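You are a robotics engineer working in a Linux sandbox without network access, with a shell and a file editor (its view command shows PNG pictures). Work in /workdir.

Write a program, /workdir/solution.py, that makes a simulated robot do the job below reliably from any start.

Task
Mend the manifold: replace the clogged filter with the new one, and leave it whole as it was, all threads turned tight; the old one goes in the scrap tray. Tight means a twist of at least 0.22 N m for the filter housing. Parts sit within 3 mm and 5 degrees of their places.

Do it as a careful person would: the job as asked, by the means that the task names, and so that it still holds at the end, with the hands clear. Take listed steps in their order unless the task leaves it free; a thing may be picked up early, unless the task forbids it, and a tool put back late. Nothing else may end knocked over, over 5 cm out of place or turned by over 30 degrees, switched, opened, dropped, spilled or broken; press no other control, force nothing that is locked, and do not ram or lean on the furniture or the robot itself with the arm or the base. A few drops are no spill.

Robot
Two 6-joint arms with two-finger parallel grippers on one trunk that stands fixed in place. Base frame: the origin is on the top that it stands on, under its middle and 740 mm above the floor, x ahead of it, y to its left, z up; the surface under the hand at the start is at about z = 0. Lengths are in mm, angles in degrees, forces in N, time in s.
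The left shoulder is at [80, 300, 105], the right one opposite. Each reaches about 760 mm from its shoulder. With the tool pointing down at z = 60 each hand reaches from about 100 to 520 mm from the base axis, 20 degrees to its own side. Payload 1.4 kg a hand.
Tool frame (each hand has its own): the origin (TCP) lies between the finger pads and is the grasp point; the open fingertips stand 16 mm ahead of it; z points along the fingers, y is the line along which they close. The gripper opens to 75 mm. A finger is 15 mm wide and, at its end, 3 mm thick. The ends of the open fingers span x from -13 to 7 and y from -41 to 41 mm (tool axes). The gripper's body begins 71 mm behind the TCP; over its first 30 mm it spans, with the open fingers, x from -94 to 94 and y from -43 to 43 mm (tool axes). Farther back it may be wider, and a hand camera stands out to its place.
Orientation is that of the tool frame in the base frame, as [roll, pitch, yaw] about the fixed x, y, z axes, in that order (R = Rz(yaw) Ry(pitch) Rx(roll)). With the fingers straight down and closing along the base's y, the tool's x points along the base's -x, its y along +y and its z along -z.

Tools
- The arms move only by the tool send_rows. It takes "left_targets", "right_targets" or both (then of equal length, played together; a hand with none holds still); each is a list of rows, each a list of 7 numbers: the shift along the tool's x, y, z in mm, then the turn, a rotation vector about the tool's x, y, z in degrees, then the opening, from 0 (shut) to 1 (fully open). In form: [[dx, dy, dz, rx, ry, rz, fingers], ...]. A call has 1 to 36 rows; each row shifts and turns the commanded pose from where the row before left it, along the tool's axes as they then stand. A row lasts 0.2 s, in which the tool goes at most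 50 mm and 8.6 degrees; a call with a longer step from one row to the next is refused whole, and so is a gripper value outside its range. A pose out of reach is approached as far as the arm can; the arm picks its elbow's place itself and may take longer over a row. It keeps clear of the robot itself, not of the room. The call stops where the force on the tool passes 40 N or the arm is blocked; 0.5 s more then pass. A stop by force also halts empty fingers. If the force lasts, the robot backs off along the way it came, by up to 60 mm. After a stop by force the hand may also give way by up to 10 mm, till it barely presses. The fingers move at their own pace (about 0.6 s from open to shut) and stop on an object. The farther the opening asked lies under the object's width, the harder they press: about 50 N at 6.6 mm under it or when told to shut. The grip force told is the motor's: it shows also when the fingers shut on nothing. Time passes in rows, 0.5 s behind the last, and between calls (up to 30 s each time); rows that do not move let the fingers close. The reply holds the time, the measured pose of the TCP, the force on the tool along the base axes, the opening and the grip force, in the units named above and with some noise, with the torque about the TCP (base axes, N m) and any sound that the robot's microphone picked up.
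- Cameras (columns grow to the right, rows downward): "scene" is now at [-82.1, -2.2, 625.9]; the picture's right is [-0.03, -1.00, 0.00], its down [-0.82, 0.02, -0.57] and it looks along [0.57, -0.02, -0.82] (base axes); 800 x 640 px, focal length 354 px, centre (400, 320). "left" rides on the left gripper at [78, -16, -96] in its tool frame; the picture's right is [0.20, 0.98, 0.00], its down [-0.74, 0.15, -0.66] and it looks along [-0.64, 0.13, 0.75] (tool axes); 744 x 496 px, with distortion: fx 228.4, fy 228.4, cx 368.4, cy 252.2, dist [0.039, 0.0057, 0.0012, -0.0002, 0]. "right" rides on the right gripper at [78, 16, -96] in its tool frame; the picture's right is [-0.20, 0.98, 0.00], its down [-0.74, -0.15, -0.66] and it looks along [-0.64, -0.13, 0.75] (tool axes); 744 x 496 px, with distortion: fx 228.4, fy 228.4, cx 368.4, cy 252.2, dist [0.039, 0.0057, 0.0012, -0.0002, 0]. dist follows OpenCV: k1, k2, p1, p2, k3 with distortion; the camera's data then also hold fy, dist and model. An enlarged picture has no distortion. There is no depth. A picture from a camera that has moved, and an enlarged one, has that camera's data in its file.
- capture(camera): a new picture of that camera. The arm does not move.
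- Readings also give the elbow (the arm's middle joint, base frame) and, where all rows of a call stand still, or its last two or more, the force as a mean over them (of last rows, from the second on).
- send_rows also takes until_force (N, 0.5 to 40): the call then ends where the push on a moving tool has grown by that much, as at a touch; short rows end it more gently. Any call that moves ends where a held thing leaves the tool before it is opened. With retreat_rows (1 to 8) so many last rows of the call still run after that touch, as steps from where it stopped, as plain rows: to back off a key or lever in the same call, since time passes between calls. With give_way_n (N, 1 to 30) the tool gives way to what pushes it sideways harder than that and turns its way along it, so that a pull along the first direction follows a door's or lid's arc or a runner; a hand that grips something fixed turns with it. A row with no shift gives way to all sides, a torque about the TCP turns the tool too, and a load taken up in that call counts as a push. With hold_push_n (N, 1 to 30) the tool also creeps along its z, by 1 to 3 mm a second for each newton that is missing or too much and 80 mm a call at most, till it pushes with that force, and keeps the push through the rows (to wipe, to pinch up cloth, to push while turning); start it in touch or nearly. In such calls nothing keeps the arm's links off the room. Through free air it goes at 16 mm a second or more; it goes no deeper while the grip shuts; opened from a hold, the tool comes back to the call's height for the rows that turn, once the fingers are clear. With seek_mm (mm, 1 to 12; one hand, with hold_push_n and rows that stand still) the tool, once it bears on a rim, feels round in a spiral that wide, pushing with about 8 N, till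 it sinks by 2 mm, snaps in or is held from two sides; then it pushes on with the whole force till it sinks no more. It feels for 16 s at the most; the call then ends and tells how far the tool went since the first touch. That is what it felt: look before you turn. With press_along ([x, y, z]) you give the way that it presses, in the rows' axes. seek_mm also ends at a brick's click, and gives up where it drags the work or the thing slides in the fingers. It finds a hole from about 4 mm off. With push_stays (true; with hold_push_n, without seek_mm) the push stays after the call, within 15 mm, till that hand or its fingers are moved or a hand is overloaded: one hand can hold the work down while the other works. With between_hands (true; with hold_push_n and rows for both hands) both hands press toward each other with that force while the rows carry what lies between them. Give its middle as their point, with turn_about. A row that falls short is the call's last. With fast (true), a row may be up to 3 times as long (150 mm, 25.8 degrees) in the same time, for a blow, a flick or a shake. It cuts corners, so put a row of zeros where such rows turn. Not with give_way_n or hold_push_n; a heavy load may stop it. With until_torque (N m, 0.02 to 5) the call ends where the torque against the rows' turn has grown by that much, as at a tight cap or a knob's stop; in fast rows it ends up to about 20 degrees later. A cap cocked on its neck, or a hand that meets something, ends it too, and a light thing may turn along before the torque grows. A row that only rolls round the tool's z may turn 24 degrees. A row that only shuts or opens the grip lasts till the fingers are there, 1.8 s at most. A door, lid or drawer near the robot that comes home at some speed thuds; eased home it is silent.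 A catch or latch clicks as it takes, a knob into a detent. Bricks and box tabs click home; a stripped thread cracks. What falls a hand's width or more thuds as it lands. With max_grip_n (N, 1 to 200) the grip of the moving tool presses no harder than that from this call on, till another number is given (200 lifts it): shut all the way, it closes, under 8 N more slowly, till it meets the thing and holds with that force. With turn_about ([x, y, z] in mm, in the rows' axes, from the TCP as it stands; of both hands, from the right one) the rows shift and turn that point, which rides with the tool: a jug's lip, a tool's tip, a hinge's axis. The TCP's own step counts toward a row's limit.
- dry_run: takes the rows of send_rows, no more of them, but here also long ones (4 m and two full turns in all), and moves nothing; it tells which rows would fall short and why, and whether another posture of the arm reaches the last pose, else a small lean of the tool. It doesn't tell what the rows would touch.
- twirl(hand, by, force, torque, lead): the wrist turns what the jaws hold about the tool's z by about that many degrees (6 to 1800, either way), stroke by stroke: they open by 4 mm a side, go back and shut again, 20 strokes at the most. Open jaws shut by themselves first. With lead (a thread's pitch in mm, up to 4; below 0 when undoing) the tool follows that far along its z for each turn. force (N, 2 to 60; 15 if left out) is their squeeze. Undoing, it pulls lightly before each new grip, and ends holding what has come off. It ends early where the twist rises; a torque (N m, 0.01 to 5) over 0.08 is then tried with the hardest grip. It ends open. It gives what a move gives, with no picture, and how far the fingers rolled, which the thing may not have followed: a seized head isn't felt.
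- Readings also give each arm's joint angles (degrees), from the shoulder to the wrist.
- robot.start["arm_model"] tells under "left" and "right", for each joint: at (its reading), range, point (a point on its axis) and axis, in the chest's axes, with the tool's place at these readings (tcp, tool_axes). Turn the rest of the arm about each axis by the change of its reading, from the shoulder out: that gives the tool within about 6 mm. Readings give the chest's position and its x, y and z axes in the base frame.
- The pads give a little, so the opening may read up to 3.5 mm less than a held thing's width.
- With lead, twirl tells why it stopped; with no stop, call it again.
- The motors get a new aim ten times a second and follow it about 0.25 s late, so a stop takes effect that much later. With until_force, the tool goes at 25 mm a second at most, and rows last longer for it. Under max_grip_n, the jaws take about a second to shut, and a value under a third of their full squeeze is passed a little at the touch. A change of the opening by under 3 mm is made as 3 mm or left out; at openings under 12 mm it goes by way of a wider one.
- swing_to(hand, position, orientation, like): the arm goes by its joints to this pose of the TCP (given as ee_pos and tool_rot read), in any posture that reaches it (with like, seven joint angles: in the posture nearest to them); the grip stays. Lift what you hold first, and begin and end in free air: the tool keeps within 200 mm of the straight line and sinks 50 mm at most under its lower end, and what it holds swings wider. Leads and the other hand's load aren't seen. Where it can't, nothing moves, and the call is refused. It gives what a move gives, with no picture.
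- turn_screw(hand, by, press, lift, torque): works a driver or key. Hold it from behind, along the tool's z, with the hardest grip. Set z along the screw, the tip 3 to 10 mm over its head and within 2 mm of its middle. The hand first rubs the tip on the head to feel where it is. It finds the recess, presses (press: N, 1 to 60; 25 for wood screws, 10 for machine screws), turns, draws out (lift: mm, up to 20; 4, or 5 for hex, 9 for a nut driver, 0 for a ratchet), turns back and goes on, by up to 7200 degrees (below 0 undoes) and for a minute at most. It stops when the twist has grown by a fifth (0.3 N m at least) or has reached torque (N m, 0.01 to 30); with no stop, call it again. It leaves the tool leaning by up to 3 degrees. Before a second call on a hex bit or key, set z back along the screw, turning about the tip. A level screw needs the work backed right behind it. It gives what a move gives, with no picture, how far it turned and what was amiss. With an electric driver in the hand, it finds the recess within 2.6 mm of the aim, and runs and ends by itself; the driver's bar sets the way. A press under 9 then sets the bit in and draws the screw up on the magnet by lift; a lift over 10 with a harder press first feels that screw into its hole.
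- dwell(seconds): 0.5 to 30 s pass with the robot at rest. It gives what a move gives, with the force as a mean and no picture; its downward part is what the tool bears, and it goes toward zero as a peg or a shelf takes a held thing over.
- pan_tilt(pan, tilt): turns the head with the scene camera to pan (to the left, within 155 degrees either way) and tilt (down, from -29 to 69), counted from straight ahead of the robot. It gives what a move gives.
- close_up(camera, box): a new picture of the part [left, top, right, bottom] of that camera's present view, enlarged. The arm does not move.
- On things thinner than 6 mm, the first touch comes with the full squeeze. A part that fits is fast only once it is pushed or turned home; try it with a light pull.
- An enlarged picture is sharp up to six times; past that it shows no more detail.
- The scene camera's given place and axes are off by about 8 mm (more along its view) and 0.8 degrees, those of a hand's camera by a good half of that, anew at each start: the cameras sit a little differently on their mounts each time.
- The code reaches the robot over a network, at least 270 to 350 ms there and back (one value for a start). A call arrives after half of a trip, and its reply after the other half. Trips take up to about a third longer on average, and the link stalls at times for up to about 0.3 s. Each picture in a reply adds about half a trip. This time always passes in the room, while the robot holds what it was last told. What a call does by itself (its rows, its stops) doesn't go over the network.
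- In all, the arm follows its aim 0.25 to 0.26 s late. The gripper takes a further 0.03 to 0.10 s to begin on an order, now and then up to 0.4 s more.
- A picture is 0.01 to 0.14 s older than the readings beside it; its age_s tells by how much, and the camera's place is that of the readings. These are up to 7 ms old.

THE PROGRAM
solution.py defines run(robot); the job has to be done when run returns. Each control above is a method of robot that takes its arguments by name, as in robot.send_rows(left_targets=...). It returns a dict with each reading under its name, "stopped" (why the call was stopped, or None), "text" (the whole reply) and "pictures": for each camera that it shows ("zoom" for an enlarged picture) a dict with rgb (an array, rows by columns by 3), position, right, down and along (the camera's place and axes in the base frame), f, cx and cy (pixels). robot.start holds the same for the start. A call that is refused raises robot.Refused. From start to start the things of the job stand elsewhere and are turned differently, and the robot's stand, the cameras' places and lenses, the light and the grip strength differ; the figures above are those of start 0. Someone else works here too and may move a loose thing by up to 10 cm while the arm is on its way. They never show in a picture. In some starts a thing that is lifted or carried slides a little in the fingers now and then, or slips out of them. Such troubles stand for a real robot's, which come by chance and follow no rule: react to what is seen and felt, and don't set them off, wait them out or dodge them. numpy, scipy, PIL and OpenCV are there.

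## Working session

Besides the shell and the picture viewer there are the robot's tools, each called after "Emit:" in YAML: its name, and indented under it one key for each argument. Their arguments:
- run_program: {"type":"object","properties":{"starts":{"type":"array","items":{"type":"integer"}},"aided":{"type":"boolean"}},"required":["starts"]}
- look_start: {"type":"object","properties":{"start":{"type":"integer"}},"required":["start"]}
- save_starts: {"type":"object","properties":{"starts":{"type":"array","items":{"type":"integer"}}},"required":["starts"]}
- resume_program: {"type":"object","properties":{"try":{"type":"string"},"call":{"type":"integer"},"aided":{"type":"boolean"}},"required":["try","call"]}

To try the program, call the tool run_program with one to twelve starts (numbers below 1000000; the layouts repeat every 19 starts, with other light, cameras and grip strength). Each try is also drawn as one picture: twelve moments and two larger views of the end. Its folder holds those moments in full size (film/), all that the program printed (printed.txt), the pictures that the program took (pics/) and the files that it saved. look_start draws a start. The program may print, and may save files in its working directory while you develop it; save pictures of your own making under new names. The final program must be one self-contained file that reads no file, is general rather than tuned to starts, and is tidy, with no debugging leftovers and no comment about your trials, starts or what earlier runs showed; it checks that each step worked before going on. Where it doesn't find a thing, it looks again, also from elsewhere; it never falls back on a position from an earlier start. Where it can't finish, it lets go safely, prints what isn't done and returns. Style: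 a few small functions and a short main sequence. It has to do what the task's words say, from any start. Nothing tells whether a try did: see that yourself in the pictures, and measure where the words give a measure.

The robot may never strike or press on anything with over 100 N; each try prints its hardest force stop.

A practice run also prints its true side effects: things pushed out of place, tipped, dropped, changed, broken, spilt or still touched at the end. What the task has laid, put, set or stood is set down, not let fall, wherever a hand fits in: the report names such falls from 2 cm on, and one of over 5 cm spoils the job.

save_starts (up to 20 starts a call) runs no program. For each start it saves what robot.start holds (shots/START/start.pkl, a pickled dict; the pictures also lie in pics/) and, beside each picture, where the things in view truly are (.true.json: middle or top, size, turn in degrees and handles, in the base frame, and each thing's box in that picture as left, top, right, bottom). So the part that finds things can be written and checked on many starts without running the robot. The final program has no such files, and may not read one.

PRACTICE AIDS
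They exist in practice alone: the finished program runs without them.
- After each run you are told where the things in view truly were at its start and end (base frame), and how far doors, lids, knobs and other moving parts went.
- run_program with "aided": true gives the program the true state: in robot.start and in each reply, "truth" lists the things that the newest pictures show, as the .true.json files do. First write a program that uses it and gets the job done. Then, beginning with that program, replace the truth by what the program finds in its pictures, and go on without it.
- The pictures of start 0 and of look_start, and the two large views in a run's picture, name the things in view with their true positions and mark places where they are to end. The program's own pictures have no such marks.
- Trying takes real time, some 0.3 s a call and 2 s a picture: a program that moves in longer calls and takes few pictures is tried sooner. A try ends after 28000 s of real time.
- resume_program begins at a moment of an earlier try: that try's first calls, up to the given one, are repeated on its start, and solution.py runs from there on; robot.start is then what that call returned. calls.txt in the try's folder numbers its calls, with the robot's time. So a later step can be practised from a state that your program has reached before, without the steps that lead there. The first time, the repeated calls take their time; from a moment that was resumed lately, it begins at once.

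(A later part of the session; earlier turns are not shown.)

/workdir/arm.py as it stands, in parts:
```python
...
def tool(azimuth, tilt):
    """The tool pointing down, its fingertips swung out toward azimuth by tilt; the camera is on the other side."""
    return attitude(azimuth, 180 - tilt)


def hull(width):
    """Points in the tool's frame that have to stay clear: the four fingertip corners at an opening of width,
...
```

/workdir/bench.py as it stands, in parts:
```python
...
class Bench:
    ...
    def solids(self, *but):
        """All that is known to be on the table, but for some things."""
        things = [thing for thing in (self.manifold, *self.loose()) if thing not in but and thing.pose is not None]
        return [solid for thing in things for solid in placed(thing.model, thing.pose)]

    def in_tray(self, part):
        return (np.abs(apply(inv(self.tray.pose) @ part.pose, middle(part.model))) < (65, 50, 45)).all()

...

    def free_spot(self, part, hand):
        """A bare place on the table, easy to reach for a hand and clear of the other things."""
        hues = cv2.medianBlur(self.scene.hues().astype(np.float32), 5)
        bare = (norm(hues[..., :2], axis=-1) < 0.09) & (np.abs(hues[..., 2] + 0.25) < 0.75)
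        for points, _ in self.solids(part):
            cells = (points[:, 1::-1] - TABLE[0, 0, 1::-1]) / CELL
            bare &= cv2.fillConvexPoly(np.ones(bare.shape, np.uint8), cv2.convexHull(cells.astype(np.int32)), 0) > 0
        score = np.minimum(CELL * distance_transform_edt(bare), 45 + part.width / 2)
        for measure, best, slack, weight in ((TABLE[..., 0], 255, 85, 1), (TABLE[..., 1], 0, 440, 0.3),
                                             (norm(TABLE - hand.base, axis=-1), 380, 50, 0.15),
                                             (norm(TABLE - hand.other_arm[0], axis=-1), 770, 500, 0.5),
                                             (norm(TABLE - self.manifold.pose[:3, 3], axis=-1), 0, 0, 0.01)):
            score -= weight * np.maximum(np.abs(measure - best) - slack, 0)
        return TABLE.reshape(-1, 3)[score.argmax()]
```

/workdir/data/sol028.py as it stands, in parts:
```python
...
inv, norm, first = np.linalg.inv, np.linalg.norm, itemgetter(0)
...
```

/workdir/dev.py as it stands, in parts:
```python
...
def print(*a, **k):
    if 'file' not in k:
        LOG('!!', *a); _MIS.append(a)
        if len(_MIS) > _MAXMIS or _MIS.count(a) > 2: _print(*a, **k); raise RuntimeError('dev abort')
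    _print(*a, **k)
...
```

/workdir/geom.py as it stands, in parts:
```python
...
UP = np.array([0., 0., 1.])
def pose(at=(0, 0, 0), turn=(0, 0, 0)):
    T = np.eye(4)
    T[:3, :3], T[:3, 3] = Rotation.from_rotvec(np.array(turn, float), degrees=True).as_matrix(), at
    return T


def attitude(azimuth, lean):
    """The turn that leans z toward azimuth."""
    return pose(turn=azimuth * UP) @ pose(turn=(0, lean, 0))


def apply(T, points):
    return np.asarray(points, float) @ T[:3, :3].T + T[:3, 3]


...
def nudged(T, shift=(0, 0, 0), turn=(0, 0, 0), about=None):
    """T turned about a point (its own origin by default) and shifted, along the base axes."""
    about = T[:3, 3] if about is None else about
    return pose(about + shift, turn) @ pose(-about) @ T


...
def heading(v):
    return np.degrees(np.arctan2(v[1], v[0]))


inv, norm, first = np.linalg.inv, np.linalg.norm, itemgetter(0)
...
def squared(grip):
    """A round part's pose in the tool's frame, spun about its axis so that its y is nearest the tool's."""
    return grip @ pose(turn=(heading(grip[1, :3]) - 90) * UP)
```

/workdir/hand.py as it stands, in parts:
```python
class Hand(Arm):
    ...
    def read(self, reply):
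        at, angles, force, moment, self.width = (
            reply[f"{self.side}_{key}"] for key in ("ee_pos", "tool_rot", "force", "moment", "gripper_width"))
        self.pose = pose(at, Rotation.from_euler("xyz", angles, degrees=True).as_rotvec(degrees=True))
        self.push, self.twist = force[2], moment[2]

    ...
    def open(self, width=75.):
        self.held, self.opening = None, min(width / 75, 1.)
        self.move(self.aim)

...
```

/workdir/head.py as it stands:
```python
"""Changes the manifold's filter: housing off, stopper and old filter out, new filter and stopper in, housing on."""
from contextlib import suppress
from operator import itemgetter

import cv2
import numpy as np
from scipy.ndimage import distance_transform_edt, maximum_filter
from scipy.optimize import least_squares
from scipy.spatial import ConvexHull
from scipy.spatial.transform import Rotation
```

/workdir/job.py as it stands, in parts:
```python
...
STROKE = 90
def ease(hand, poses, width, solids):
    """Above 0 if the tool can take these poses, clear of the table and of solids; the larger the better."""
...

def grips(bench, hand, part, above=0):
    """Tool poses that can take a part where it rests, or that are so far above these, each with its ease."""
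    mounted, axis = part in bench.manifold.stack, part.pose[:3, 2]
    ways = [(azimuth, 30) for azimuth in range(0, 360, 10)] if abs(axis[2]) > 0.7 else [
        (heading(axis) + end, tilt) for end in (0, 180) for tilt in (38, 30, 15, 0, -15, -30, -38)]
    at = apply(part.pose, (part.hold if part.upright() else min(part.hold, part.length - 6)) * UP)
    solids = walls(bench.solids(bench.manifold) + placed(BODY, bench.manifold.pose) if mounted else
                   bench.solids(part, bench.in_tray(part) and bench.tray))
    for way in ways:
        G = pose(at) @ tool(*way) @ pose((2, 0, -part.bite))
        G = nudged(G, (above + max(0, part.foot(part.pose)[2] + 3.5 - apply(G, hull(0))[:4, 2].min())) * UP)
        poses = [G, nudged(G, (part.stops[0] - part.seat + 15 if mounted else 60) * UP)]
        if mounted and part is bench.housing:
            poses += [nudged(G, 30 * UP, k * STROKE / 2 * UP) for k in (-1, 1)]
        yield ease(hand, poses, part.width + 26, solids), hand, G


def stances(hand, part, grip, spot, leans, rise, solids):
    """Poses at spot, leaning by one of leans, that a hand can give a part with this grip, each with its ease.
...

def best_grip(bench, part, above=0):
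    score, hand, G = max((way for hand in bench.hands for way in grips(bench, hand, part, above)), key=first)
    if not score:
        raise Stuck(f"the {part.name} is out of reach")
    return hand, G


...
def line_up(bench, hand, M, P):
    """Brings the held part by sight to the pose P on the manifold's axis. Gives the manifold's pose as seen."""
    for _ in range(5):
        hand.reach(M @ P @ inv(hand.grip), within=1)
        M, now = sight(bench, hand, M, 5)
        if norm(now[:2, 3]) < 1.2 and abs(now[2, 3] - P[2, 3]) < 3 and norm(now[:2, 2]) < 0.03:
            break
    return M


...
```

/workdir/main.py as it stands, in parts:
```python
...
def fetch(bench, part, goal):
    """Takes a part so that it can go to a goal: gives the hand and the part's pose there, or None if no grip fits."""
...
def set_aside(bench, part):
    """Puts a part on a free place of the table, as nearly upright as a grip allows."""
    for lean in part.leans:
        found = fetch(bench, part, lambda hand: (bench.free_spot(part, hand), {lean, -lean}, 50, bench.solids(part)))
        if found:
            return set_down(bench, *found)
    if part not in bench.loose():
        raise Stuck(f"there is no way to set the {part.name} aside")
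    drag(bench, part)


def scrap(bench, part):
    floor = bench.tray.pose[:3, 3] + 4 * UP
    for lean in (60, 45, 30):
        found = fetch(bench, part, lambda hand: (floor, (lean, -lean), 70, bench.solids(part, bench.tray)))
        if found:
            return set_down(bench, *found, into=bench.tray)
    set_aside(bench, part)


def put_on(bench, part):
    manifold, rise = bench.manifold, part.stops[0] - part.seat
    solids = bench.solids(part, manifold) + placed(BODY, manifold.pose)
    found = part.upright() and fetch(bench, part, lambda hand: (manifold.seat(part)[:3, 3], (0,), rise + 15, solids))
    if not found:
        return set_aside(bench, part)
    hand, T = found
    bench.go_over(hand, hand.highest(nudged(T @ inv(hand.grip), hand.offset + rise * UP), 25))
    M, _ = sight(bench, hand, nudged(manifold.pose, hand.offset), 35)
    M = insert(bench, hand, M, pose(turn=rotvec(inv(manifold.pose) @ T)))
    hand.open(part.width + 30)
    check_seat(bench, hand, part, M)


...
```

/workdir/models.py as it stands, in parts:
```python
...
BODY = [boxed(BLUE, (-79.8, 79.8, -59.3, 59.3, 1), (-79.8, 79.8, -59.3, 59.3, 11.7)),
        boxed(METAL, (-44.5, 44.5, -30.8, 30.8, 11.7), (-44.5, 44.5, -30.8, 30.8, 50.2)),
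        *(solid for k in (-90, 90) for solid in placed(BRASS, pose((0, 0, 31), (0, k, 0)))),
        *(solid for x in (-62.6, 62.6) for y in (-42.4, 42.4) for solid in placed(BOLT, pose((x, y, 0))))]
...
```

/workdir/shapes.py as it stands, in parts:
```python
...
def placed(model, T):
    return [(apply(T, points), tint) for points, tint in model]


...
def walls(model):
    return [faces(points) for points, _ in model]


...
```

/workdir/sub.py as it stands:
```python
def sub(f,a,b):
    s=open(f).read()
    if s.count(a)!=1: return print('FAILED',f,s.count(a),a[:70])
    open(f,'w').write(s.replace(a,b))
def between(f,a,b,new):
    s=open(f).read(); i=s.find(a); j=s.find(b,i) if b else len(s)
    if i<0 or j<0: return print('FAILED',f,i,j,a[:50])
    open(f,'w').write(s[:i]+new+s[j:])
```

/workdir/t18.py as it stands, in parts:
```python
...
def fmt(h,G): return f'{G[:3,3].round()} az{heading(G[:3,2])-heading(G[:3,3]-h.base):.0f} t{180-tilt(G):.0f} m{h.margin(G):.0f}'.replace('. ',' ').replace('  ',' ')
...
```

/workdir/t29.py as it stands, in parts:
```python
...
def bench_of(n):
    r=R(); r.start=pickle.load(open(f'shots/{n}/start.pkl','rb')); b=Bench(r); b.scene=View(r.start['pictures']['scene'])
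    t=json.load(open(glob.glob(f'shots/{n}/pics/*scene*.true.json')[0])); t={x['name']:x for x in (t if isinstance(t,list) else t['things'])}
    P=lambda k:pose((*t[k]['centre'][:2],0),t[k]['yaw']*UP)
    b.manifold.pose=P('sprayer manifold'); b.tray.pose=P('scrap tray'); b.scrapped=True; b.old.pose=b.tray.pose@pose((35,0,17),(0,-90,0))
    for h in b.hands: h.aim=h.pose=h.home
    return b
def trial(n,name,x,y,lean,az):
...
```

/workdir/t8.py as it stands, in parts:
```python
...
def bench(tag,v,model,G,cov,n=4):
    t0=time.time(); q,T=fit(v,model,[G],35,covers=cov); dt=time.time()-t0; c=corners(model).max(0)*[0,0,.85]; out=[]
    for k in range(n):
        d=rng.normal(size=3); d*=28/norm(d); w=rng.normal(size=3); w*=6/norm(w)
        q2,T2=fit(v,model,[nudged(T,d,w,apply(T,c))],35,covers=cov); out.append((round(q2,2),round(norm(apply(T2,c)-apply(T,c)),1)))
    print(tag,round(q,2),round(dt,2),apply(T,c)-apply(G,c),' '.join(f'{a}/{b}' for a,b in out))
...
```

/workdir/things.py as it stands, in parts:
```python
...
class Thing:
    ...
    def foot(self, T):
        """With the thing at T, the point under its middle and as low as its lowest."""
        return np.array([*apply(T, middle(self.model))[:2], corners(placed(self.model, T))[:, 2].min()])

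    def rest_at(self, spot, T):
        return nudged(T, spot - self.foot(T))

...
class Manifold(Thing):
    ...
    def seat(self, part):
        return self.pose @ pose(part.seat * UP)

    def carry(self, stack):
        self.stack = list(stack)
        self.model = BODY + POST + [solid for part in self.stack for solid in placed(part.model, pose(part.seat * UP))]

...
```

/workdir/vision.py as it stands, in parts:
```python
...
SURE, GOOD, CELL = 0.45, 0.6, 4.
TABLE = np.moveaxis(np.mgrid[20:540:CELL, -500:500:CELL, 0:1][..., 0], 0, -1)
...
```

```bash
cd /workdir && cat dev.py inj.py build.sh t18.py t29.py sum18.sh lg.sh mis.sh sub.py
```

```text
# ================================================================ development wrapper (not in the final file)
import pickle as _pk, traceback as _tb, inspect as _in, time as _tm
np.set_printoptions(precision=1, suppress=True, linewidth=220)
_F = open('log.txt', 'w'); _N = [0, 0.]; _TR = {}; _FITS = []; _RESUME = None; _LAST = ['']
def LOG(*a): print(f'[{_N[0]:3d} {_N[1]:5.1f}]', *a, file=_F, flush=True)
def _who():
    f, out = _in.currentframe(), []
    while f:
        n = f.f_code.co_name
        if f.f_code.co_filename == LOG.__code__.co_filename and not n.startswith(('_', '<')) and n not in ('run', 'mend', 'finish', 'follow', 'move', 'call', 'fit', 'fetch', 'rise'): out.append(n)
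        f = f.f_back
    return '/'.join(out[::-1][-3:])
class _Robot:
    def __init__(s, r): s.r, s.start, s.Refused = r, _RESUME['start'] if _RESUME else r.start, r.Refused
    def __getattr__(s, name):
        def call(**kw):
            _N[0] += 1
            r = getattr(s.r, name)(**kw); _N[1] = r.get('time', _N[1])
            if 'truth' in r and r['pictures']:
                _TR.update({x['name']: x for x in r['truth']})
                t = ' '.join(f"{k.split()[0][:3]}{k.split()[1][:3]}{[int(c) for c in x['centre']]}y{x['yaw']:.0f}t{x.get('tilt', 0)}" for k, x in _TR.items() if 'centre' in x and 'yaw' in x and 'laser' not in k and 'leaf' not in k and 'board' not in k).replace(', ', ',').split()
                if set(t) - set(_LAST): LOG('   T', *[x for x in t if x not in _LAST]); _LAST[:] = t
            return r
        return call
_finish = Hand.finish
def _fin(s, r):
    s.read(r); known = ('left_', 'right_', 'time', 'chest', 'head', 'right joints', 'left joints'); aim = s.aim
    extra = [l for l in r['text'].split('\n') if l and not l.startswith(known)]
    LOG(_who(), s.side[0], s.pose[:3, 3], 'e', (s.pose - aim)[:3, 3], rotvec(s.pose @ inv(aim)), 'F', np.array(r[s.side + '_force']), 'M', str((np.array(r[s.side + '_moment']) * 100).astype(int)), 'w', s.width, r[s.side + '_finger_force'], extra or '')
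    return _finish(s, r)
Hand.finish = _fin
_fit = fit; _D = [0]
def fit(view, model, guesses, doubt, lean=5., covers=()):
    _D[0] += 1
    try: q, T = _fit(view, model, guesses, doubt, lean, covers)
    finally: _D[0] -= 1
    if _D[0] == 0:
        c = middle(model); c = np.array([0, 0, 130.]) if len(model) > 9 else c
        name = {1: 'tray', 3: 'housing', 4: 'fing', 5: 'stopper' if model[0][1] == ORANGE else 'filter'}.get(len(model), 'mani')
        LOG('   fit', _who(), name, f'q={q:.2f} d={doubt}', apply(T, c), 'moved', apply(T, c) - apply(guesses[0], c), 'axis', T[:3, 2] * 57.3)
        if not _FITS or _FITS[-1][0] != _N[0]: cv2.imwrite(f'v{_N[0]:03d}.jpg', view.rgb.astype(np.uint8)[..., ::-1].copy(), [cv2.IMWRITE_JPEG_QUALITY, 96])
        _FITS.append((_N[0], _who(), {k: v for k, v in vars(view).items() if k not in ('rgb', 'smooth')}, model, guesses, doubt, lean, list(covers), q, T))
    return q, T
_seated = seated
def seated(part, P, *a): ok = _seated(part, P, *a); LOG('   seated', part.name, ok, P[:3, 3] - part.seat * UP, P[:2, 2] * 57.3); return ok
_plan = plan
def plan(bench, part, goal):
    t = _tm.process_time(); r = _plan(bench, part, goal)
    d = lambda h, G: f'{G[:3, 3]} z{G[:3, 2] * 57.3} x{G[:3, 0] * 57.3} m{h.margin(G):.0f}'
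    LOG('   plan', part.name, f'{_tm.process_time() - t:.1f}s', r and (r[0].side, r[1] is not None and d(r[0], r[1]), r[1] is not None and d(r[0], r[2] @ inv(squared(inv(r[1]) @ part.pose)))))
    return r
_THINGS = ('housing', 'stopper', 'old', 'new', 'manifold', 'tray')
_survey = Bench.survey
def _sv(b):
    nm = lambda x: next((k for k in _THINGS if getattr(b, k) is x), None)
    st = {k: v for k, v in b.robot.start.items() if k not in ('truth', 'pictures', 'text')}
    st['pictures'] = {c: {**p, 'rgb': np.zeros(p['rgb'].shape, np.uint8)} for c, p in b.robot.start['pictures'].items() if c != 'scene'}
    import zlib
    S = dict(start=st, n=_N[0], unsure=nm(b.unsure), scrapped=b.scrapped, stack=[nm(p) for p in b.manifold.stack], held=[nm(h.held) for h in b.hands],
             things={k: {a: v for a, v in vars(getattr(b, k)).items() if a in ('pose', 'askew', 'slack', 'tight') or (a == 'seat' and k == 'housing')} for k in _THINGS},
             hands=[{a: getattr(h, a) for a in ('aim', 'pose', 'opening', 'grip', 'lens_shift', 'lens_quality', 'offset', 'width', 'snags', 'overreached')} for h in b.hands])
    open(f'state{_N[0]:03d}.z', 'wb').write(zlib.compress(_pk.dumps(S))); LOG('== survey', S['stack'], 'unsure', S['unsure'], 'held', S['held'])
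    _survey(b)
Bench.survey = _sv
_ready = Bench.get_ready
def _rd(b):
    S = _RESUME
    if not S: return _ready(b)
    g = lambda k: k and getattr(b, k)
    for k, d in S['things'].items(): vars(g(k)).update(d)
    for h, d, k in zip(b.hands, S['hands'], S['held']): vars(h).update(d); h.held = g(k)
    b.manifold.carry([g(k) for k in S['stack']]); b.unsure, b.scrapped = g(S['unsure']), S['scrapped']; _N[0] = S['n']
Bench.get_ready = _rd
_print = print; _MIS = []; _MAXMIS = 5
def print(*a, **k):
    if 'file' not in k:
        LOG('!!', *a); _MIS.append(a)
        if len(_MIS) > _MAXMIS or _MIS.count(a) > 2: _print(*a, **k); raise RuntimeError('dev abort')
    _print(*a, **k)
_run = run
def run(robot):
    try: _run(_Robot(robot))
    except Exception as e: LOG(_tb.format_exc()); print('EXC', repr(e), 'at call', _N)
    finally: _pk.dump(_FITS, open('fits.pkl', 'wb'))

# ---- dev: let parts fall on purpose
import zlib as _z
_MAXMIS = 8; _INJ = {}; _CARRY = {}; _ROWS = [None]
_take = take
def take(bench, hand, part, G):
    if not _INJ:
        rng = np.random.default_rng(_z.crc32(bench.robot.start['pictures']['left']['rgb'].tobytes()) + _SEED)
        for n in rng.choice(list(_ODDS), _COUNT, replace=False, p=np.array(list(_ODDS.values())) / sum(_ODDS.values())):
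            _INJ[str(n)] = (int(rng.integers(2)) if n in ('housing', 'stopper') else 0, int(rng.integers(5, 32)))
        LOG('   inject', _INJ)
    k = _CARRY[part.name] = _CARRY.get(part.name, -1) + 1
    _ROWS[0] = _INJ[part.name][1] if _INJ.get(part.name, (-1,))[0] == k else None
    return _take(bench, hand, part, G)
_follow = Hand.follow
def _fol(s, poses, **o):
    w = _who()
    if s.held and _ROWS[0] is not None and ('travel' in w or 'take/reach' in w):
        if len(poses) >= _ROWS[0]:
            n, _ROWS[0] = _ROWS[0], None
            _follow(s, poses[:n]); LOG('   DROP', s.held.name, 'from', s.pose[:3, 3])
            s.robot.send_rows(**{s.side + '_targets': [[0, 0, 0, 0, 0, 0, (s.width + 9) / 75]] * 3})
            _follow(s, [s.aim] * 4)
            return _follow(s, poses[n:] or [s.aim], **o)
        _ROWS[0] -= len(poses)
    return _follow(s, poses, **o)
Hand.follow = _fol
_SEED = 0; _COUNT = 1; _ODDS = {'housing': 3, 'stopper': 3, 'old filter': 1, 'new filter': 1.5}
#!/bin/bash
cd /workdir
P="head.py geom.py shapes.py models.py vision.py things.py arm.py hand.py bench.py job.py main.py"
if [ "$1" = final ]; then cat $P > solution.py; else cat $P dev.py $2 > solution.py; fi
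python3 -m py_compile solution.py && wc -l solution.py
# offline planning chain with true poses
from off import *
import sys,time
exec(open('main.py').read())
class R: pass
def fmt(h,G): return f'{G[:3,3].round()} az{heading(G[:3,2])-heading(G[:3,3]-h.base):.0f} t{180-tilt(G):.0f} m{h.margin(G):.0f}'.replace('. ',' ').replace('  ',' ')
def travel(s,T,level):
    start,end=(s.highest(P,level-P[2,3]) for P in (s.aim,T))
    line=s.route(start,end,level); hub=len(line)!=len(s.sweep(start,end))
    m=min(s.margin(P) for P in line); low=min(P[2,3] for P in [start]+line)-level
    if hub or m<1.5 or low<-20: print(f'      travel {s.side[0]} hub={hub} margin {m:.0f} low {low:.0f} level {level:.0f} rows {len(line)}')
    s.aim=s.pose=T
Hand.travel=travel
def take(b,h,part,G):
    over=corners(placed(part.model,part.pose))[:,2].max()+48-G[2,3]
    b.go_over(h,h.highest(G,over)); mounted=part in b.manifold.stack
    print('   take',part.name,h.side[0],fmt(h,G), 'short %.0f'%(G[2,3]+over-h.aim[2,3]))
    h.grip=squared(inv(G)@part.pose); h.held=part; b.manifold.lose(part); h.aim=h.pose=nudged(G,(part.stops[0]-part.seat if mounted else 35)*UP)
def set_down(b,h,T,into=None):
    G=T@inv(h.grip); b.go_over(h,h.highest(G,80 if into else 50)); print('   down',h.held.name,T[:3,3].round(),'lean %.0f'%tilt(T),fmt(h,G))
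    h.held.pose=T; b.scrapped|=bool(into); h.held=None; h.aim=h.pose=nudged(G,45*UP)
def sight(b,h,M,d): return M,None
def insert(b,h,M,spin):
    h.aim=h.pose=M@pose(h.held.seat*UP)@spin@inv(h.grip); print('   on  ',h.held.name,fmt(h,h.aim)); return M
def check_seat(b,h,part,M): b.manifold.carry(b.manifold.stack+[part])
Hand.open=lambda s,w=75: setattr(s,'held',None)
for n in map(int,sys.argv[1:]):
    t0=time.time()
    r=R(); r.start=pickle.load(open(f'shots/{n}/start.pkl','rb')); b=Bench(r); b.scene=View(r.start['pictures']['scene'])
    t=json.load(open(glob.glob(f'shots/{n}/pics/*scene*.true.json')[0])); t={x['name']:x for x in (t if isinstance(t,list) else t['things'])}
    P=lambda k:pose((*t[k]['centre'][:2],0),t[k]['yaw']*UP)
    b.manifold.pose=P('sprayer manifold')@pose(turn=(0,0,0)); b.tray.pose=P('scrap tray'); c=np.array(t['new filter']['centre'],float)
    if c[2]>20: b.new.pose=pose(c-35*UP)
    else: b.new.pose=b.new.rest_at(c*[1,1,0],pose(turn=(t['new filter']['yaw']+90)*UP)@pose(turn=(0,90,0)))
    print('layout',n,b.manifold.pose[:2,3])
    for h in b.hands: h.aim=h.pose=h.home
    for _ in range(10):
        for h in b.hands: b.go_over(h,h.home)
        step,part=next_step(b)
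        if part is b.housing: part.screw(THREAD)
        if step is tighten:
            part.pose=b.manifold.seat(part); sc,h,G=max((w for h in b.hands for w in grips(b,h,part)),key=first); print('   tighten',h.side[0],fmt(h,G),round(sc)); break
        step(b,part)
    print('   time %.0f'%(time.time()-t0))
# offline recovery planning from saved survey states: t29.py RUN_START:state part x y lean az
exec(open('t18.py').read().split('for n in map')[0])
import zlib
def drag(b,part):
    h,G=best_grip(b,part,part.width+3); solids,c=walls(b.solids(part)),apply(part.pose,middle(part.model))
    s=max((50*attitude(a,90)[:3,2] for a in range(0,360,15)),key=lambda s:clearance(c+s/2,solids)+clearance(c+s,solids))
    print('   drag',h.side[0],fmt(h,G),s.round()); part.pose=nudged(part.pose,s)
_sd=set_down
def set_down(b,h,T,into=None):
    p=h.held; _sd(b,h,T,into); l=tilt(T); p.pose=p.rest_at(p.foot(T),attitude(heading(T[:3,2]),0 if l<20 else 56 if l<70 and p is b.stopper else 90))
def bench_of(n):
    r=R(); r.start=pickle.load(open(f'shots/{n}/start.pkl','rb')); b=Bench(r); b.scene=View(r.start['pictures']['scene'])
    t=json.load(open(glob.glob(f'shots/{n}/pics/*scene*.true.json')[0])); t={x['name']:x for x in (t if isinstance(t,list) else t['things'])}
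    P=lambda k:pose((*t[k]['centre'][:2],0),t[k]['yaw']*UP)
    b.manifold.pose=P('sprayer manifold'); b.tray.pose=P('scrap tray'); b.scrapped=True; b.old.pose=b.tray.pose@pose((35,0,17),(0,-90,0))
    for h in b.hands: h.aim=h.pose=h.home
    return b
def trial(n,name,x,y,lean,az):
    b=bench_of(n); part=getattr(b,name); b.manifold.carry([b.new,b.stopper,b.housing][:['new','stopper','housing'].index(name)])
    part.pose=part.rest_at(np.array([x,y,0.]),attitude(az,lean)); print('case',n,name,x,y,lean,az)
    try:
        for k in range(6):
            for h in b.hands: h.aim=h.pose=h.home
            if part in b.manifold.stack: return k
            put_on(b,part)
    except Stuck as e: print('   STUCK',e)
if __name__=='__main__':
    for c in ((0,'stopper',323,-127,90,75),(1,'housing',93,-163,90,172),(4,'stopper',360,-50,180,0),(5,'stopper',315,60,90,28),(7,'stopper',386,20,56,131),(10,'housing',441,238,90,-82)): trial(*c)
cat tmp/o1.txt tmp/o2.txt | grep -E "^layout|down (hou|sto|new)|take new|Error|Stuck|low -[6-9]" | sed -E 's/ short 0//; s/lean 0 \[[^]]*\]//; s/ +/ /g; s/\. / /g; s/\.\]/]/g' | awk '/^layout/{printf "\n%s",$0;next}{printf " |%s",$0}' | sed -E 's/travel (.) hub=True margin/H/g; s/ level [0-9]+ rows [0-9]+//g; s/ t30//g; s/filter //g; s/down //g; s/ 0\]/]/g' | cut -c1-400
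#!/bin/bash
# lg.sh RUN START from to  : compact log
f=$(ls -d /workdir/runs/$(printf %03d $1)_start$2)/log.txt
awk -v a=${3:-0} -v b=${4:-99999} '{ if (match($0,/^\[ *[0-9]+/)) {n=substr($0,2,RLENGTH-1)+0} if (n>=a && n<=b) print }' $f | sed -E 's/  +/ /g; s/\[ /[/g; s/ \]/]/g' | cut -c1-${W:-200}
#!/bin/bash
# mis.sh RUN START [count] [context]: the lines before each mishap
W=${W:-330} ./lg.sh $1 $2 | grep -v -E "\] T |fit survey" | grep -B${4:-2} -m${3:-3} '!!' | sed -E 's/ w [0-9.]+ [0-9.]+ / /'
def sub(f,a,b):
    s=open(f).read()
    if s.count(a)!=1: return print('FAILED',f,s.count(a),a[:70])
    open(f,'w').write(s.replace(a,b))
def between(f,a,b,new):
    s=open(f).read(); i=s.find(a); j=s.find(b,i) if b else len(s)
    if i<0 or j<0: return print('FAILED',f,i,j,a[:50])
    open(f,'w').write(s[:i]+new+s[j:])
```

```bash
cd /workdir && cat off.py && nproc && ./build.sh final && cat > t30.py <<'E'
exec(open('t29.py').read().split("if __name__")[0])
b=bench_of(10); part=b.housing; b.manifold.carry([b.new,b.stopper])
print(b.manifold.pose[:3,3], b.tray.pose[:3,3])
for h in b.hands:
  spot=b.free_spot(part,h); print(h.side,'spot',spot)
  for tl in (38,30,15,0,-15,-30,-38):
    part.pose=part.rest_at(np.array([300,0,0.]),attitude(0,90))
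    at=apply(part.pose,72*UP); G=pose(at)@tool(180,tl)@pose((2,0,0)); grip=squared(inv(G)@part.pose)
    low=apply(G,hull(76))[4:,2].min()
    sc=sorted(stances(h,part,grip,spot,{0},50,b.solids(part)),key=first)[-1]
    sc2=sorted(stances(h,part,grip,spot,{0},50,[]),key=first)[-1]
    U=sc[1]@inv(grip)
    print('  tilt',tl,'low at pick %.0f'%low,'best %.1f'%sc[0],'nosolids %.1f'%sc2[0],fmt(h,U),'low %.0f'%apply(U,hull(66))[4:,2].min())
E
python3 t30.py
```

```text
# offline helpers
import pickle,json,glob,os
for f in ('head','geom','shapes','models','vision','things','arm','hand','bench','job'):
    if os.path.exists(f'/workdir/{f}.py'): exec(open(f'/workdir/{f}.py').read())
np.set_printoptions(precision=2,suppress=True,linewidth=200)
from PIL import Image
def load(f):
    d=json.load(open(f.replace('.png','.json')))
    d={k:(np.array(v) if isinstance(v,list) else v) for k,v in d.items()}; d['rgb']=np.array(Image.open(f).convert('RGB')); return d
def draw(view,solids,img=None,col=(0,255,0),k=1,sp=5):
    img=cv2.resize(view.rgb.astype(np.uint8),None,fx=k,fy=k,interpolation=cv2.INTER_CUBIC) if img is None else img
    s,n,t=outline(view,solids,sp)
    for u in view.project(s): cv2.circle(img,tuple(int(round(c*16)) for c in (u+.5)*k-.5),12,col,-1,cv2.LINE_AA,4)
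    return img
def sheet(ims,c,name='/workdir/tmp/a.jpg',s=1):
    ims=[cv2.resize(i,None,fx=s,fy=s,interpolation=cv2.INTER_AREA) for i in ims]
    w=max(i.shape[1] for i in ims);h=max(i.shape[0] for i in ims)
    W=np.zeros((h*((len(ims)+c-1)//c),w*c,3),np.uint8)
    for k,i in enumerate(ims): W[(k//c)*h:(k//c)*h+i.shape[0],(k%c)*w:(k%c)*w+i.shape[1]]=i
    Image.fromarray(W).save(name,quality=90)
def toolpose(p,R):
    T=np.eye(4);T[:3,:3]=R;T[:3,3]=p;return T
def tilt(T): return np.degrees(np.arccos(np.clip(T[2,2],-1,1)))
def tune(make,p0,sig,items,rounds=5,reach=4,lean=5):
    """fit shape parameters; items = [view, T, covers, kwargs]"""
    p=np.array(p0,float)
    for rd in range(rounds):
        Js=[];rs=[]
        for it in items:
            v=it[0]; q,it[1]=fit(v,make(p,**it[3]),[it[1]],doubt=4,lean=lean,covers=it[2]); T=it[1]
            sol=placed(make(p,**it[3]),T)
            sp,n,t=outline(v,sol+list(it[2]),4)
            tg,off,w=edges(v,sp,n,t,reach); w=w/np.sqrt(1+(off/1.5)**2)
            # which solid a spot belongs to, through support functions
            def sup(sol): 
                return np.stack([(v.project(P)@n.T).max(0) for P,_ in sol],1)
            S0=sup(sol); own=np.abs(S0-(v.project(sp)*n).sum(1)[:,None]).argmin(1); ix=np.arange(len(sp))
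            J=[]
            for i in range(len(p)):
                d=p.copy(); d[i]+=.2
                s2=placed(make(d,**it[3]),T)
                col=np.zeros(len(sp))
                for j,((P0,_),(P1,_)) in enumerate(zip(sol,s2)):
                    mk=own==j
                    if not mk.any() or np.allclose(P0,P1): continue
                    U0,U1=v.project(P0),v.project(P1); h=U0@n[mk].T; near=h>h.max(0)-.05
                    D=np.linalg.norm(P0[:,None]-sp[mk][None],axis=2); W=near/(D+1e-3); W/=W.sum(0)
                    col[mk]=(W*((U1-U0)@n[mk].T)).sum(0)/.2
                J.append(col)
            Jp=np.stack([((v.project(apply(nudged(np.eye(4),e[:3],e[3:],T[:3,3]),sp))-v.project(sp))*n).sum(1)/.1 for e in np.eye(6)*.1],1)*w[:,None]
            J=np.array(J).T*w[:,None]; r=off*w
            Q=np.linalg.solve(Jp.T@Jp+np.diag([1e-2]*3+[4/lean**2]*3),Jp.T)
            Js.append(J-Jp@(Q@J)); rs.append(r-Jp@(Q@r))
        J=np.vstack(Js);r=np.concatenate(rs); L=np.diag(3/np.array(sig,float))**2
        p+=np.linalg.solve(J.T@J+L,J.T@r-L@(p-p0))
        print(rd,p,'rms',r.std().round(3))
    return p
2
1197 solution.py
[315.  23.   0.] [349. 258.   0.]
left spot [212. -92.   0.]
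  tilt 38 low at pick 25 best 0.0 nosolids 20.3 [211 -92 74.] az241 t52 m-1553 low 46
  tilt 30 low at pick 27 best 0.0 nosolids 19.3 [211 -92 74.] az241 t60 m-1838 low 30
  tilt 15 low at pick 30 best 0.0 nosolids 0.1 [211 -92 74.] az241 t75 m-2392 low 3
  tilt 0 low at pick 33 best 0.0 nosolids 0.0 [212 -92 74.] az241 t90 m-2997 low -20
  tilt -15 low at pick 26 best 0.0 nosolids 0.0 [213 -92 74.] az241 t105 m-3425 low -36
  tilt -30 low at pick 19 best 0.0 nosolids 0.0 [213 -92 74.] az241 t120 m-3436 low -70
  tilt -38 low at pick 15 best 0.0 nosolids 0.0 [213 -92 74.] az241 t128 m-3449 low -91
right spot [192.  88.   0.]
  tilt 38 low at pick 25 best 0.0 nosolids 22.4 [191 88 74.] az101 t52 m-513 low 46
  tilt 30 low at pick 27 best 0.0 nosolids 21.5 [191 88 74.] az101 t60 m-933 low 30
  tilt 15 low at pick 30 best 0.0 nosolids 0.1 [191 88 74.] az101 t75 m-1308 low 3
  tilt 0 low at pick 33 best 0.0 nosolids 0.0 [192 88 74.] az101 t90 m-2013 low -20
  tilt -15 low at pick 26 best 0.0 nosolids 0.0 [193 88 74.] az101 t105 m-2949 low -36
  tilt -30 low at pick 19 best 0.0 nosolids 0.0 [193 88 74.] az101 t120 m-3207 low -70
  tilt -38 low at pick 15 best 0.0 nosolids 0.0 [193 88 74.] az101 t128 m-3251 low -91
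```

```bash
cd /workdir && cat > t30.py <<'E'
exec(open('t29.py').read().split("if __name__")[0])
b=bench_of(10); h=b.hands[0]
for part in (b.housing,b.new):
  for tl in (38,30):
    part.pose=part.rest_at(np.array([300,0,0.]),attitude(0,90))
    at=apply(part.pose,part.hold*UP); G=pose(at)@tool(180,tl)@pose((2,0,-part.bite)); grip=squared(inv(G)@part.pose)
    print(part.name,tl,'stand')
    for r in range(250,650,50):
        spot=h.base+apply(pose(turn=-15*UP),(r,0,0)); row={}
        for s,T in stances(h,part,grip,spot,{0},50,[]):
            U=T@inv(grip); a=(heading(U[:3,2])+15+180)%360-180
            if s>3: row[int(a)]=int(s)
        print('  ',r,' '.join(f'{k}:{v}' for k,v in sorted(row.items())[::2]))
part=b.housing
print('pick, by top heading rel. radial')
for r in range(200,650,50):
    spot=h.base+apply(pose(turn=-15*UP),(r,0,0)); row={}
    for a in range(-180,180,20):
        part.pose=part.rest_at(spot,attitude(a-15,90)); at=apply(part.pose,part.hold*UP)
        s=max(ease(h,[G,nudged(G,60*UP)],76,[]) for G in [pose(at)@tool(a-15+180,tl)@pose((2,0,0)) for tl in (38,30)])
        if s>1: row[a]=int(s)
    print('  ',r,' '.join(f'{k}:{v}' for k,v in sorted(row.items())))
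E
python3 t30.py
```

```text
housing 38 stand
   250 -85:7 -69:24 67:22 83:13
   300 -85:9 -69:24 59:21 74:24
   350 -85:6 -69:25 -53:23 59:24 74:24
   400 -77:24 -61:24 59:24 74:24
   450 -77:21 -61:22 67:22
   500 -69:20 59:11 74:5
   550 -61:10
   600 
housing 30 stand
   250 -77:16 -61:5 74:21
   300 -77:24 -61:23 67:24
   350 -77:24 -61:24 51:9 67:24
   400 -77:24 -61:24 67:24
   450 -77:15 -61:21 67:22
   500 -69:20 59:3 74:7
   550 67:7
   600 
new filter 38 stand
   250 -85:14 -69:24 74:24
   300 -85:15 -69:24 59:18 74:24
   350 -85:11 -69:25 -53:23 59:24 74:24
   400 -77:24 -61:24 59:24 74:24
   450 -77:22 -61:22 67:22
   500 -69:20 59:13 74:12
   550 -61:12
   600 
new filter 30 stand
   250 -77:22 67:22 83:7
   300 -77:24 -61:23 67:24 83:9
   350 -77:24 -61:24 51:7 67:24 83:7
   400 -77:24 -61:24 67:24
   450 -77:20 -61:22 67:22
   500 -69:20 59:6 74:10
   550 -61:5
   600 
pick, by top heading rel. radial
   200 -100:14 100:14
   250 -120:15 -100:27 100:27 120:15
   300 -140:23 -120:28 -100:27 100:27 120:28 140:23
   350 -180:32 -160:30 -140:29 -120:29 -100:27 -80:10 80:5 100:27 120:29 140:29 160:30
   400 -180:32 -160:31 -140:30 -120:29 -100:27 100:27 120:29 140:30 160:31
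   450 -180:31 -160:30 -140:29 -120:27 -100:21 100:21 120:27 140:29 160:30
   500 -180:29 -160:28 -140:27 -120:24 120:24 140:27 160:28
   550 -180:27 -160:26 -140:24 140:24 160:26
   600 -180:24 -160:15 160:15
```

```bash
cd /workdir && cat > /tmp/ed.py <<'E'
from sub import *
sub('bench.py','''    def free_spot(self, part, hand):
        """A bare place on the table, easy to reach for a hand and clear of the other things."""''','''    def free_spot(self, part, hand, rank):
        """A bare place on the table, easy to reach for a hand and clear of the other things: the best one at rank 0."""''')
sub('bench.py','''        score = np.minimum(CELL * distance_transform_edt(bare), 45 + part.width / 2)
''','''        room = CELL * distance_transform_edt(bare) - part.width / 2
        score = np.minimum(room, 45) + 3 * np.minimum(room - 25, 0)
''')
sub('bench.py','''        return TABLE.reshape(-1, 3)[score.argmax()]''','''        for _ in range(rank + 1):
            spot = TABLE.reshape(-1, 3)[score.argmax()]
            score -= 60 * (norm(TABLE - spot, axis=-1) < 70)
        return spot''')
sub('main.py','''    for lean in part.leans:
        found = fetch(bench, part, lambda hand: (bench.free_spot(part, hand), {lean, -lean}, 50, bench.solids(part)))
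''','''    for lean, rank in product(part.leans, range(5)):
        found = fetch(bench, part, lambda hand: (bench.free_spot(part, hand, rank), {lean, -lean}, 50, bench.solids(part)))
''')
sub('head.py','from operator','from itertools import product\nfrom operator')
E
PYTHONPATH=$PYTHONPATH:. python3 /tmp/ed.py; cat > t30.py <<'E'
exec(open('t29.py').read().split("if __name__")[0])
for c in ((10,'housing',441,238,90,-82),(10,'housing',300,-200,90,10),(3,'housing',200,150,90,60),(8,'housing',250,-180,90,120),(0,'housing',330,160,90,0)): t0=time.time(); trial(*c); print(time.time()-t0)
E
python3 t30.py 2>&1 | cut -c1-150
```

```text
case 10 housing 441 238 90 -82
   drag l [444 220 76.] az-70 t38 m29 [43. 25.  0.]
   take housing l [487 245 24.] az-75 t15 m27 short 0
      travel l hub=True margin 6 low -132 level 225 rows 42
   down housing [ 168. -120.   25.] lean 90 [227 -82 24.] az98 t15 m19
   take housing r [227 -82 24.] az-20 t15 m16 short 0
      travel r hub=True margin 6 low -127 level 225 rows 26
   down housing [148. 116.  25.] lean 90 [207 78 24.] az-101 t15 m17
   take housing l [207 78 24.] az24 t15 m14 short 0
      travel l hub=True margin 6 low -132 level 225 rows 27
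   down housing [ 168. -120.   25.] lean 90 [227 -82 24.] az98 t15 m19
   take housing r [227 -82 24.] az-20 t15 m16 short 0
      travel r hub=True margin 6 low -127 level 225 rows 26
   down housing [148. 116.  25.] lean 90 [207 78 24.] az-101 t15 m17
   take housing l [207 78 24.] az24 t15 m14 short 0
      travel l hub=True margin 6 low -132 level 225 rows 27
   down housing [ 168. -120.   25.] lean 90 [227 -82 24.] az98 t15 m19
28.524230480194092
case 10 housing 300 -200 90 10
   take housing r [ 318 -197  24.] az-12 t15 m16 short 0
      travel r hub=True margin 6 low -127 level 225 rows 30
   down housing [148. 116.  25.] lean 90 [207 78 24.] az-101 t15 m17
   take housing l [207 78 24.] az24 t15 m14 short 0
      travel l hub=True margin 6 low -132 level 225 rows 27
   down housing [ 168. -120.   25.] lean 90 [227 -82 24.] az98 t15 m19
   take housing r [227 -82 24.] az-20 t15 m16 short 0
      travel r hub=True margin 6 low -127 level 225 rows 26
   down housing [148. 116.  25.] lean 90 [207 78 24.] az-101 t15 m17
   take housing l [207 78 24.] az24 t15 m14 short 0
      travel l hub=True margin 6 low -132 level 225 rows 27
   down housing [ 168. -120.   25.] lean 90 [227 -82 24.] az98 t15 m19
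   take housing r [227 -82 24.] az-20 t15 m16 short 0
      travel r hub=True margin 6 low -127 level 225 rows 26
   down housing [148. 116.  25.] lean 90 [207 78 24.] az-101 t15 m17
   take housing l [207 78 24.] az24 t15 m14 short 0
      travel l hub=True margin 6 low -132 level 225 rows 27
   down housing [ 168. -120.   25.] lean 90 [227 -82 24.] az98 t15 m19
28.566233158111572
case 3 housing 200 150 90 60
      travel l hub=True margin 5 low -65 level 202 rows 27
   take housing l [211 169 25.] az101 t15 m10 short 0
      travel l hub=True margin 6 low -118 level 220 rows 33
   down housing [155. -76.  25.] lean 90 [208 -25 25.] az110 t15 m22
   take housing l [205 -27 26.] az-70 t30 m28 short 0
      travel l hub=True margin 7 low -67 level 257 rows 36
   down housing [340. 128.   0.] lean 0 [339 128 70.] az48 t60 m6
   take housing l [338 129 71.] az2 t30 m19 short 0
   on   housing [325 -26 123.] az3 t30 m33
9.109108924865723
case 8 housing 250 -180 90 120
   take housing r [ 241 -164  26.] az-97 t38 m20 short 0
      travel r hub=True margin 7 low -49 level 160 rows 28
   down housing [ 332. -108.    0.] lean 0 [ 332 -109  70.] az45 t52 m10
   take housing r [ 331 -109  71.] az5 t30 m20 short 0
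   on   housing [187 -13 123.] az-2 t30 m27
2.877671003341675
case 0 housing 330 160 90 0
   take housing l [348 160 25.] az26 t0 m31 short 0
      travel l hub=True margin 6 low -101 level 239 rows 27
   down housing [305.  -3.  25.] lean 90 [336 60 25.] az105 t0 m20
      travel l hub=True margin 5 low -35 level 200 rows 29
   take housing l [337 63 24.] az-76 t38 m33 short 0
      travel l hub=True margin 6 low -93 level 257 rows 35
   down housing [328.  44.   0.] lean 0 [328 43 74.] az-56 t52 m14
   take housing r [326 43 71.] az-32 t30 m39 short 0
      travel r hub=False margin 8 low -23 level 254 rows 6
   on   housing [259 -94 123.] az2 t30 m22
7.671827554702759
```

```bash
cd /workdir && cat > ed.py <<'E'
from sub import *
sub('bench.py','''    def free_spot(self, part, hand, rank):
        """A bare place on the table, easy to reach for a hand and clear of the other things: the best one at rank 0."""''','''    def free_spots(self, part, hand):
        """Bare places on the table, easy to reach for a hand and clear of the other things, the best first."""''')
sub('bench.py','''        for _ in range(rank + 1):
            spot = TABLE.reshape(-1, 3)[score.argmax()]
            score -= 60 * (norm(TABLE - spot, axis=-1) < 70)
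        return spot''','''        for _ in range(5):
            spot = TABLE.reshape(-1, 3)[score.argmax()]
            score -= 60 * (norm(TABLE - spot, axis=-1) < 70)
            yield spot''')
sub('main.py','''    for lean, rank in product(part.leans, range(5)):
        found = fetch(bench, part, lambda hand: (bench.free_spot(part, hand, rank), {lean, -lean}, 50, bench.solids(part)))
''','''    for lean in part.leans:
        found = fetch(bench, part, lambda hand: (bench.free_spots(part, hand), {lean, -lean}, 50, bench.solids(part)))
''')
sub('head.py','from itertools import product\n','from itertools import product\n')
sub('main.py','(floor, (lean','([floor], (lean')
sub('main.py','(manifold.seat(part)[:3, 3], (0,)','([manifold.seat(part)[:3, 3]], (0,)')
between('job.py','def grips(','def best_grip','''def grip_pose(part, T, azimuth, tilt):
    """The tool's pose round a part that rests at T, with the fingertips clear of what it rests on."""
    at = apply(T, (part.hold if T[2, 2] > 0.9 else min(part.hold, part.length - 6)) * UP)
    G = pose(at) @ tool(azimuth, tilt) @ pose((2, 0, -part.bite))
    return nudged(G, max(0, part.foot(T)[2] + 3.5 - apply(G, hull(0))[:4, 2].min()) * UP)


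def grips(bench, hand, part, above=0):
    """Tool poses that can take a part where it rests, or that are so far above these, each with its ease."""
    mounted, axis = part in bench.manifold.stack, part.pose[:3, 2]
    ways = product(range(0, 360, 10), [30]) if abs(axis[2]) > 0.7 else product(
        (heading(axis), heading(-axis)), (38, 30, 15, 0, -15, -30, -38))
    solids = walls(bench.solids(bench.manifold) + placed(BODY, bench.manifold.pose) if mounted else
                   bench.solids(part, bench.in_tray(part) and bench.tray))
    for way in ways:
        G = nudged(grip_pose(part, part.pose, *way), above * UP)
        poses = [G, nudged(G, (part.stops[0] - part.seat + 15 if mounted else 60) * UP)]
        if mounted and part is bench.housing:
            poses += [nudged(G, 30 * UP, k * STROKE / 2 * UP) for k in (-1, 1)]
        yield ease(hand, poses, part.width + 26, solids), hand, G


def stances(hand, part, grip, spots, leans, rise, solids):
    """Poses at one of spots, leaning by one of leans, that a hand can give a part with this grip, each with its ease.

    For a part that is laid down it counts most that its top points to the arm, so that it can be stood up next.
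    """
    solids = walls(solids)
    for (rank, spot), lean, azimuth in product(enumerate(spots), leans, range(0, 360, 8)):
        T = part.rest_at(spot, attitude(azimuth, lean))
        score = ease(hand, [T @ inv(grip), nudged(T @ inv(grip), rise * UP)], part.width + 16, solids) * 0.7 ** rank
        if abs(lean) == 90 and score > 2:
            G, inward = grip_pose(part, T, heading(-T[:3, 2]), 34), (hand.base - spot) / norm(hand.base - spot)
            score += 30 * (1 + T[:3, 2] @ inward) + 6 * ease(hand, [G, nudged(G, 60 * UP)], part.width + 26, solids)
        yield score, T


''')
E
python3 ed.py; python3 t30.py 2>&1 | grep -v travel | cut -c1-150
```

```text
case 10 housing 441 238 90 -82
   drag l [444 220 76.] az-70 t38 m29 [43. 25.  0.]
   take housing l [487 245 24.] az-75 t15 m27 short 0
   down housing [377. 404.  25.] lean 90 [327 453 24.] az106 t15 m11
   take housing l [327 453 26.] az-74 t38 m21 short 0
   down housing [212. -92.   0.] lean 0 [212 -91 70.] az-3 t52 m14
   take housing l [211 -90 71.] az-1 t30 m39 short 0
   on   housing [314 24 123.] az-1 t30 m39
30.81995964050293
case 10 housing 300 -200 90 10
   take housing r [ 318 -197  24.] az-12 t15 m16 short 0
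   down housing [137. -21.  25.] lean 90 [184 -73 24.] az-109 t15 m8
   take housing r [184 -74 26.] az71 t38 m9 short 0
   down housing [192.  88.   0.] lean 0 [192 87 70.] az1 t52 m11
   take housing r [191 86 71.] az-1 t30 m35 short 0
   on   housing [314 22 123.] az-4 t30 m40
17.948079824447632
case 3 housing 200 150 90 60
   take housing l [211 169 25.] az101 t15 m10 short 0
   down housing [388. 419.  25.] lean 90 [320 449 25.] az126 t15 m23
   take housing l [320 449 24.] az-54 t38 m10 short 0
   down housing [192. -40.   0.] lean 0 [191 -41 74.] az-55 t52 m12
   take housing r [191 -42 71.] az-3 t30 m12 short 0
   on   housing [325 -28 123.] az2 t30 m31
25.99263882637024
case 8 housing 250 -180 90 120
   take housing r [ 241 -164  26.] az-97 t38 m20 short 0
   down housing [ 332. -108.    0.] lean 0 [ 332 -109  70.] az45 t52 m10
   take housing r [ 331 -109  71.] az5 t30 m20 short 0
   on   housing [187 -13 123.] az-2 t30 m27
7.4564149379730225
case 0 housing 330 160 90 0
   take housing l [348 160 25.] az26 t0 m31 short 0
   down housing [382. 409.  25.] lean 90 [325 451 25.] az114 t0 m12
   take housing l [325 451 26.] az-66 t38 m14 short 0
   down housing [328.  44.   0.] lean 0 [327 44 70.] az36 t52 m12
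   take housing r [326 43 71.] az-32 t30 m39 short 0
   on   housing [259 -94 123.] az2 t30 m22
24.182618618011475
```

```bash
cd /workdir; (python3 t18.py 0 1 2 3 4 5 6 7 8 > tmp/o1.txt 2>&1 &  python3 t18.py 9 10 11 12 13 14 15 16 17 18 > tmp/o2.txt 2>&1; wait); bash sum18.sh; echo; grep time tmp/o1.txt tmp/o2.txt | awk '{printf "%s ",$3}'
```

```text
layout 0 [260 -93] | housing [172 32] az1 m23 | H 6 low -64 | stopper [316 44] az75 m30 | H 5 low -62 | take new r [ 283 -228 68] az-58 m11 | H 6 low -60 | H 7 low -72
layout 1 [285 37] | housing [172 -72] az1 m30 | H 5 low -76 | stopper [ 324 -100] az92 m17 | H 7 low -64 | H 5 low -81 | take new r [ 286 -190 68] az44 m10
layout 2 [337 93] | housing [216 -4] az-1 m22 | stopper [340 -44] az-2 m23 | H 6 low -76 | take new r [ 287 -262 68] az-60 m11
layout 3 [326 -27] | housing [184 8] az4 m20 | H 6 low -87 | stopper [208 -80] az86 m20 | H 7 low -75 | H 5 low -70 | take new r [ 332 -240 68] az18 m10
layout 4 [270 34] | housing [ 340 -128] az0 m19 | stopper [ 220 -108] az13 m32 | H 5 low -84 | take new r [ 233 -288 68] az-74 m6 | H 6 low -77
layout 5 [154 -64] | housing [340 -80] az2 m25 | stopper [ 340 -168] az-26 m9 | H 5 low -67 | take new r [ 291 -302 68] az60 m11
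layout 6 [315 9] | housing [196 -92] az-1 m37 | stopper [232 92] az-27 m28 | H 5 low -65 | take new r [ 295 -260 68] az60 m12
layout 7 [187 30] | housing [324 16] az-9 m32 | stopper [ 340 -440] az27 m10 | H 5 low -84 | take new r [ 266 -151 68] az44 m11
layout 8 [188 -11] | housing [ 332 -108] az-3 m20 | stopper [336 0] az-9 m30 | H 5 low -62 | take new r [ 442 -248 19] az-12 m25 | new [ 362 -436 13] lean 90 [ 330 -477 19] az-95 m13 | take new r [ 326 -482 20] az86 t38 m30 | H 5 low -76 | new [248 112] az-66 t52 m19 | take new l [244 112 59] az46 m11
layout 9 [256 39] | housing [168 -72] az2 m28 | stopper [ 340 -440] az27 m10 | H 5 low -73 | take new r [ 388 -230 68] az-2 m20
layout 10 [315 23] | housing [192 88] az1 m38 | stopper [ 340 -132] az1 m10 | H 5 low -70 | take new r [ 337 -255 68] az-19 m11
layout 11 [243 -4] | housing [340 440] az-3 m16 | stopper [ 340 -140] az10 m10 | take new r [ 309 -311 68] az-48 m11
layout 12 [244 -9] | housing [324 120] az2 m17 | stopper [ 340 -128] az0 m11 | H 6 low -70 | take new r [ 431 -218 59] az-3 m29
layout 13 [327 -41] | housing [244 84] az-0 m40 | stopper [180 8] az3 m11 | H 5 low -67 | take new r [ 358 -259 68] az2 m13
layout 14 [249 37] | housing [ 340 -440] az3 m16 | stopper [340 -60] az-1 m20 | H 5 low -86 | take new r [ 320 -244 68] az-32 m10
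layout 15 [194 -83] | housing [300 52] az-2 m22 | stopper [340 440] az-27 m10 | take new r [ 309 -325 68] az-44 m10
layout 16 [273 22] | housing [340 440] az-3 m16 | stopper [168 -80] az2 m26 | H 5 low -81 | take new r [ 390 -218 20] az-6 t15 m30 | new [ 365 -416 14] lean 90 [ 327 -452 20] az-106 t15 m11 | take new r [ 324 -455 21] az74 m20 | new [ 336 -116] az55 t60 m11 | take new r [ 332 -118 59] az-4 m17
layout 17 [277 -17] | housing [ 340 -440] az3 m16 | stopper [172 80] az-2 m27 | H 5 low -84 | take new r [ 342 -198 68] az0 m13
layout 18 [211 31] | housing [332 -92] az-21 m23 | stopper [ 340 -440] az27 m10 | H 6 low -81 | take new r [ 247 -215 68] az-74 m11 | H 7 low -63

13 13 11 12 13 11 12 12 28 13 12 13 12 12 12 13 30 12 12 
```

```bash
cd /workdir && ls runs | tail -30 | tr '\n' ' '; for d in runs/028_start*; do echo -n "$d: "; grep -E "plan (housing|stopper)" $d/log.txt | head -2 | sed -E "s/.*plan (\w+) [0-9.]+s \('(.).*', '\[ *([-0-9.]+) +([-0-9.]+).*/\1 \2 \3 \4/" | tr '\n' ' '; echo; done
```

```text
026_start8 027_start0 027_start14 027_start17 027_start4 027_start7 027_start8 028_start0 028_start16 028_start20 028_start21 028_start22 028_start25 028_start28 028_start29 028_start30 028_start31 028_start34 028_start8 029_start38 029_start39 029_start41 029_start42 029_start43 029_start44 029_start45 029_start47 029_start48 029_start51 030_start5 runs/028_start0: housing r 175.5 10.4 stopper l 318.3 42.5 
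runs/028_start16: housing r 338.5 -124.9 stopper r 333.8 -440. 
runs/028_start20: housing l 338.4 192.7 stopper r 321.8 -100.9 
runs/028_start21: housing l 219.2 9.6 stopper r 335.2 -52. 
runs/028_start22: housing l 171.5 -54.4 stopper r 261.3 118.4 
runs/028_start25: housing r 171.5 58.4 stopper l 166. -61.7 
runs/028_start28: housing r 338.4 -439.3 stopper r 335.2 -64. 
runs/028_start29: housing l 338.4 439.3 stopper l 170.1 -54.1 
runs/028_start30: housing r 338.5 -132.9 stopper r 334.7 -460.7 
runs/028_start31: housing l 338.5 100.9 stopper r 334.7 -119.3 
runs/028_start34: housing r 334.7 -105.1 stopper l 333.8 440. 
runs/028_start8: housing r 326.7 -101.1 stopper l 303.2 80. 
```

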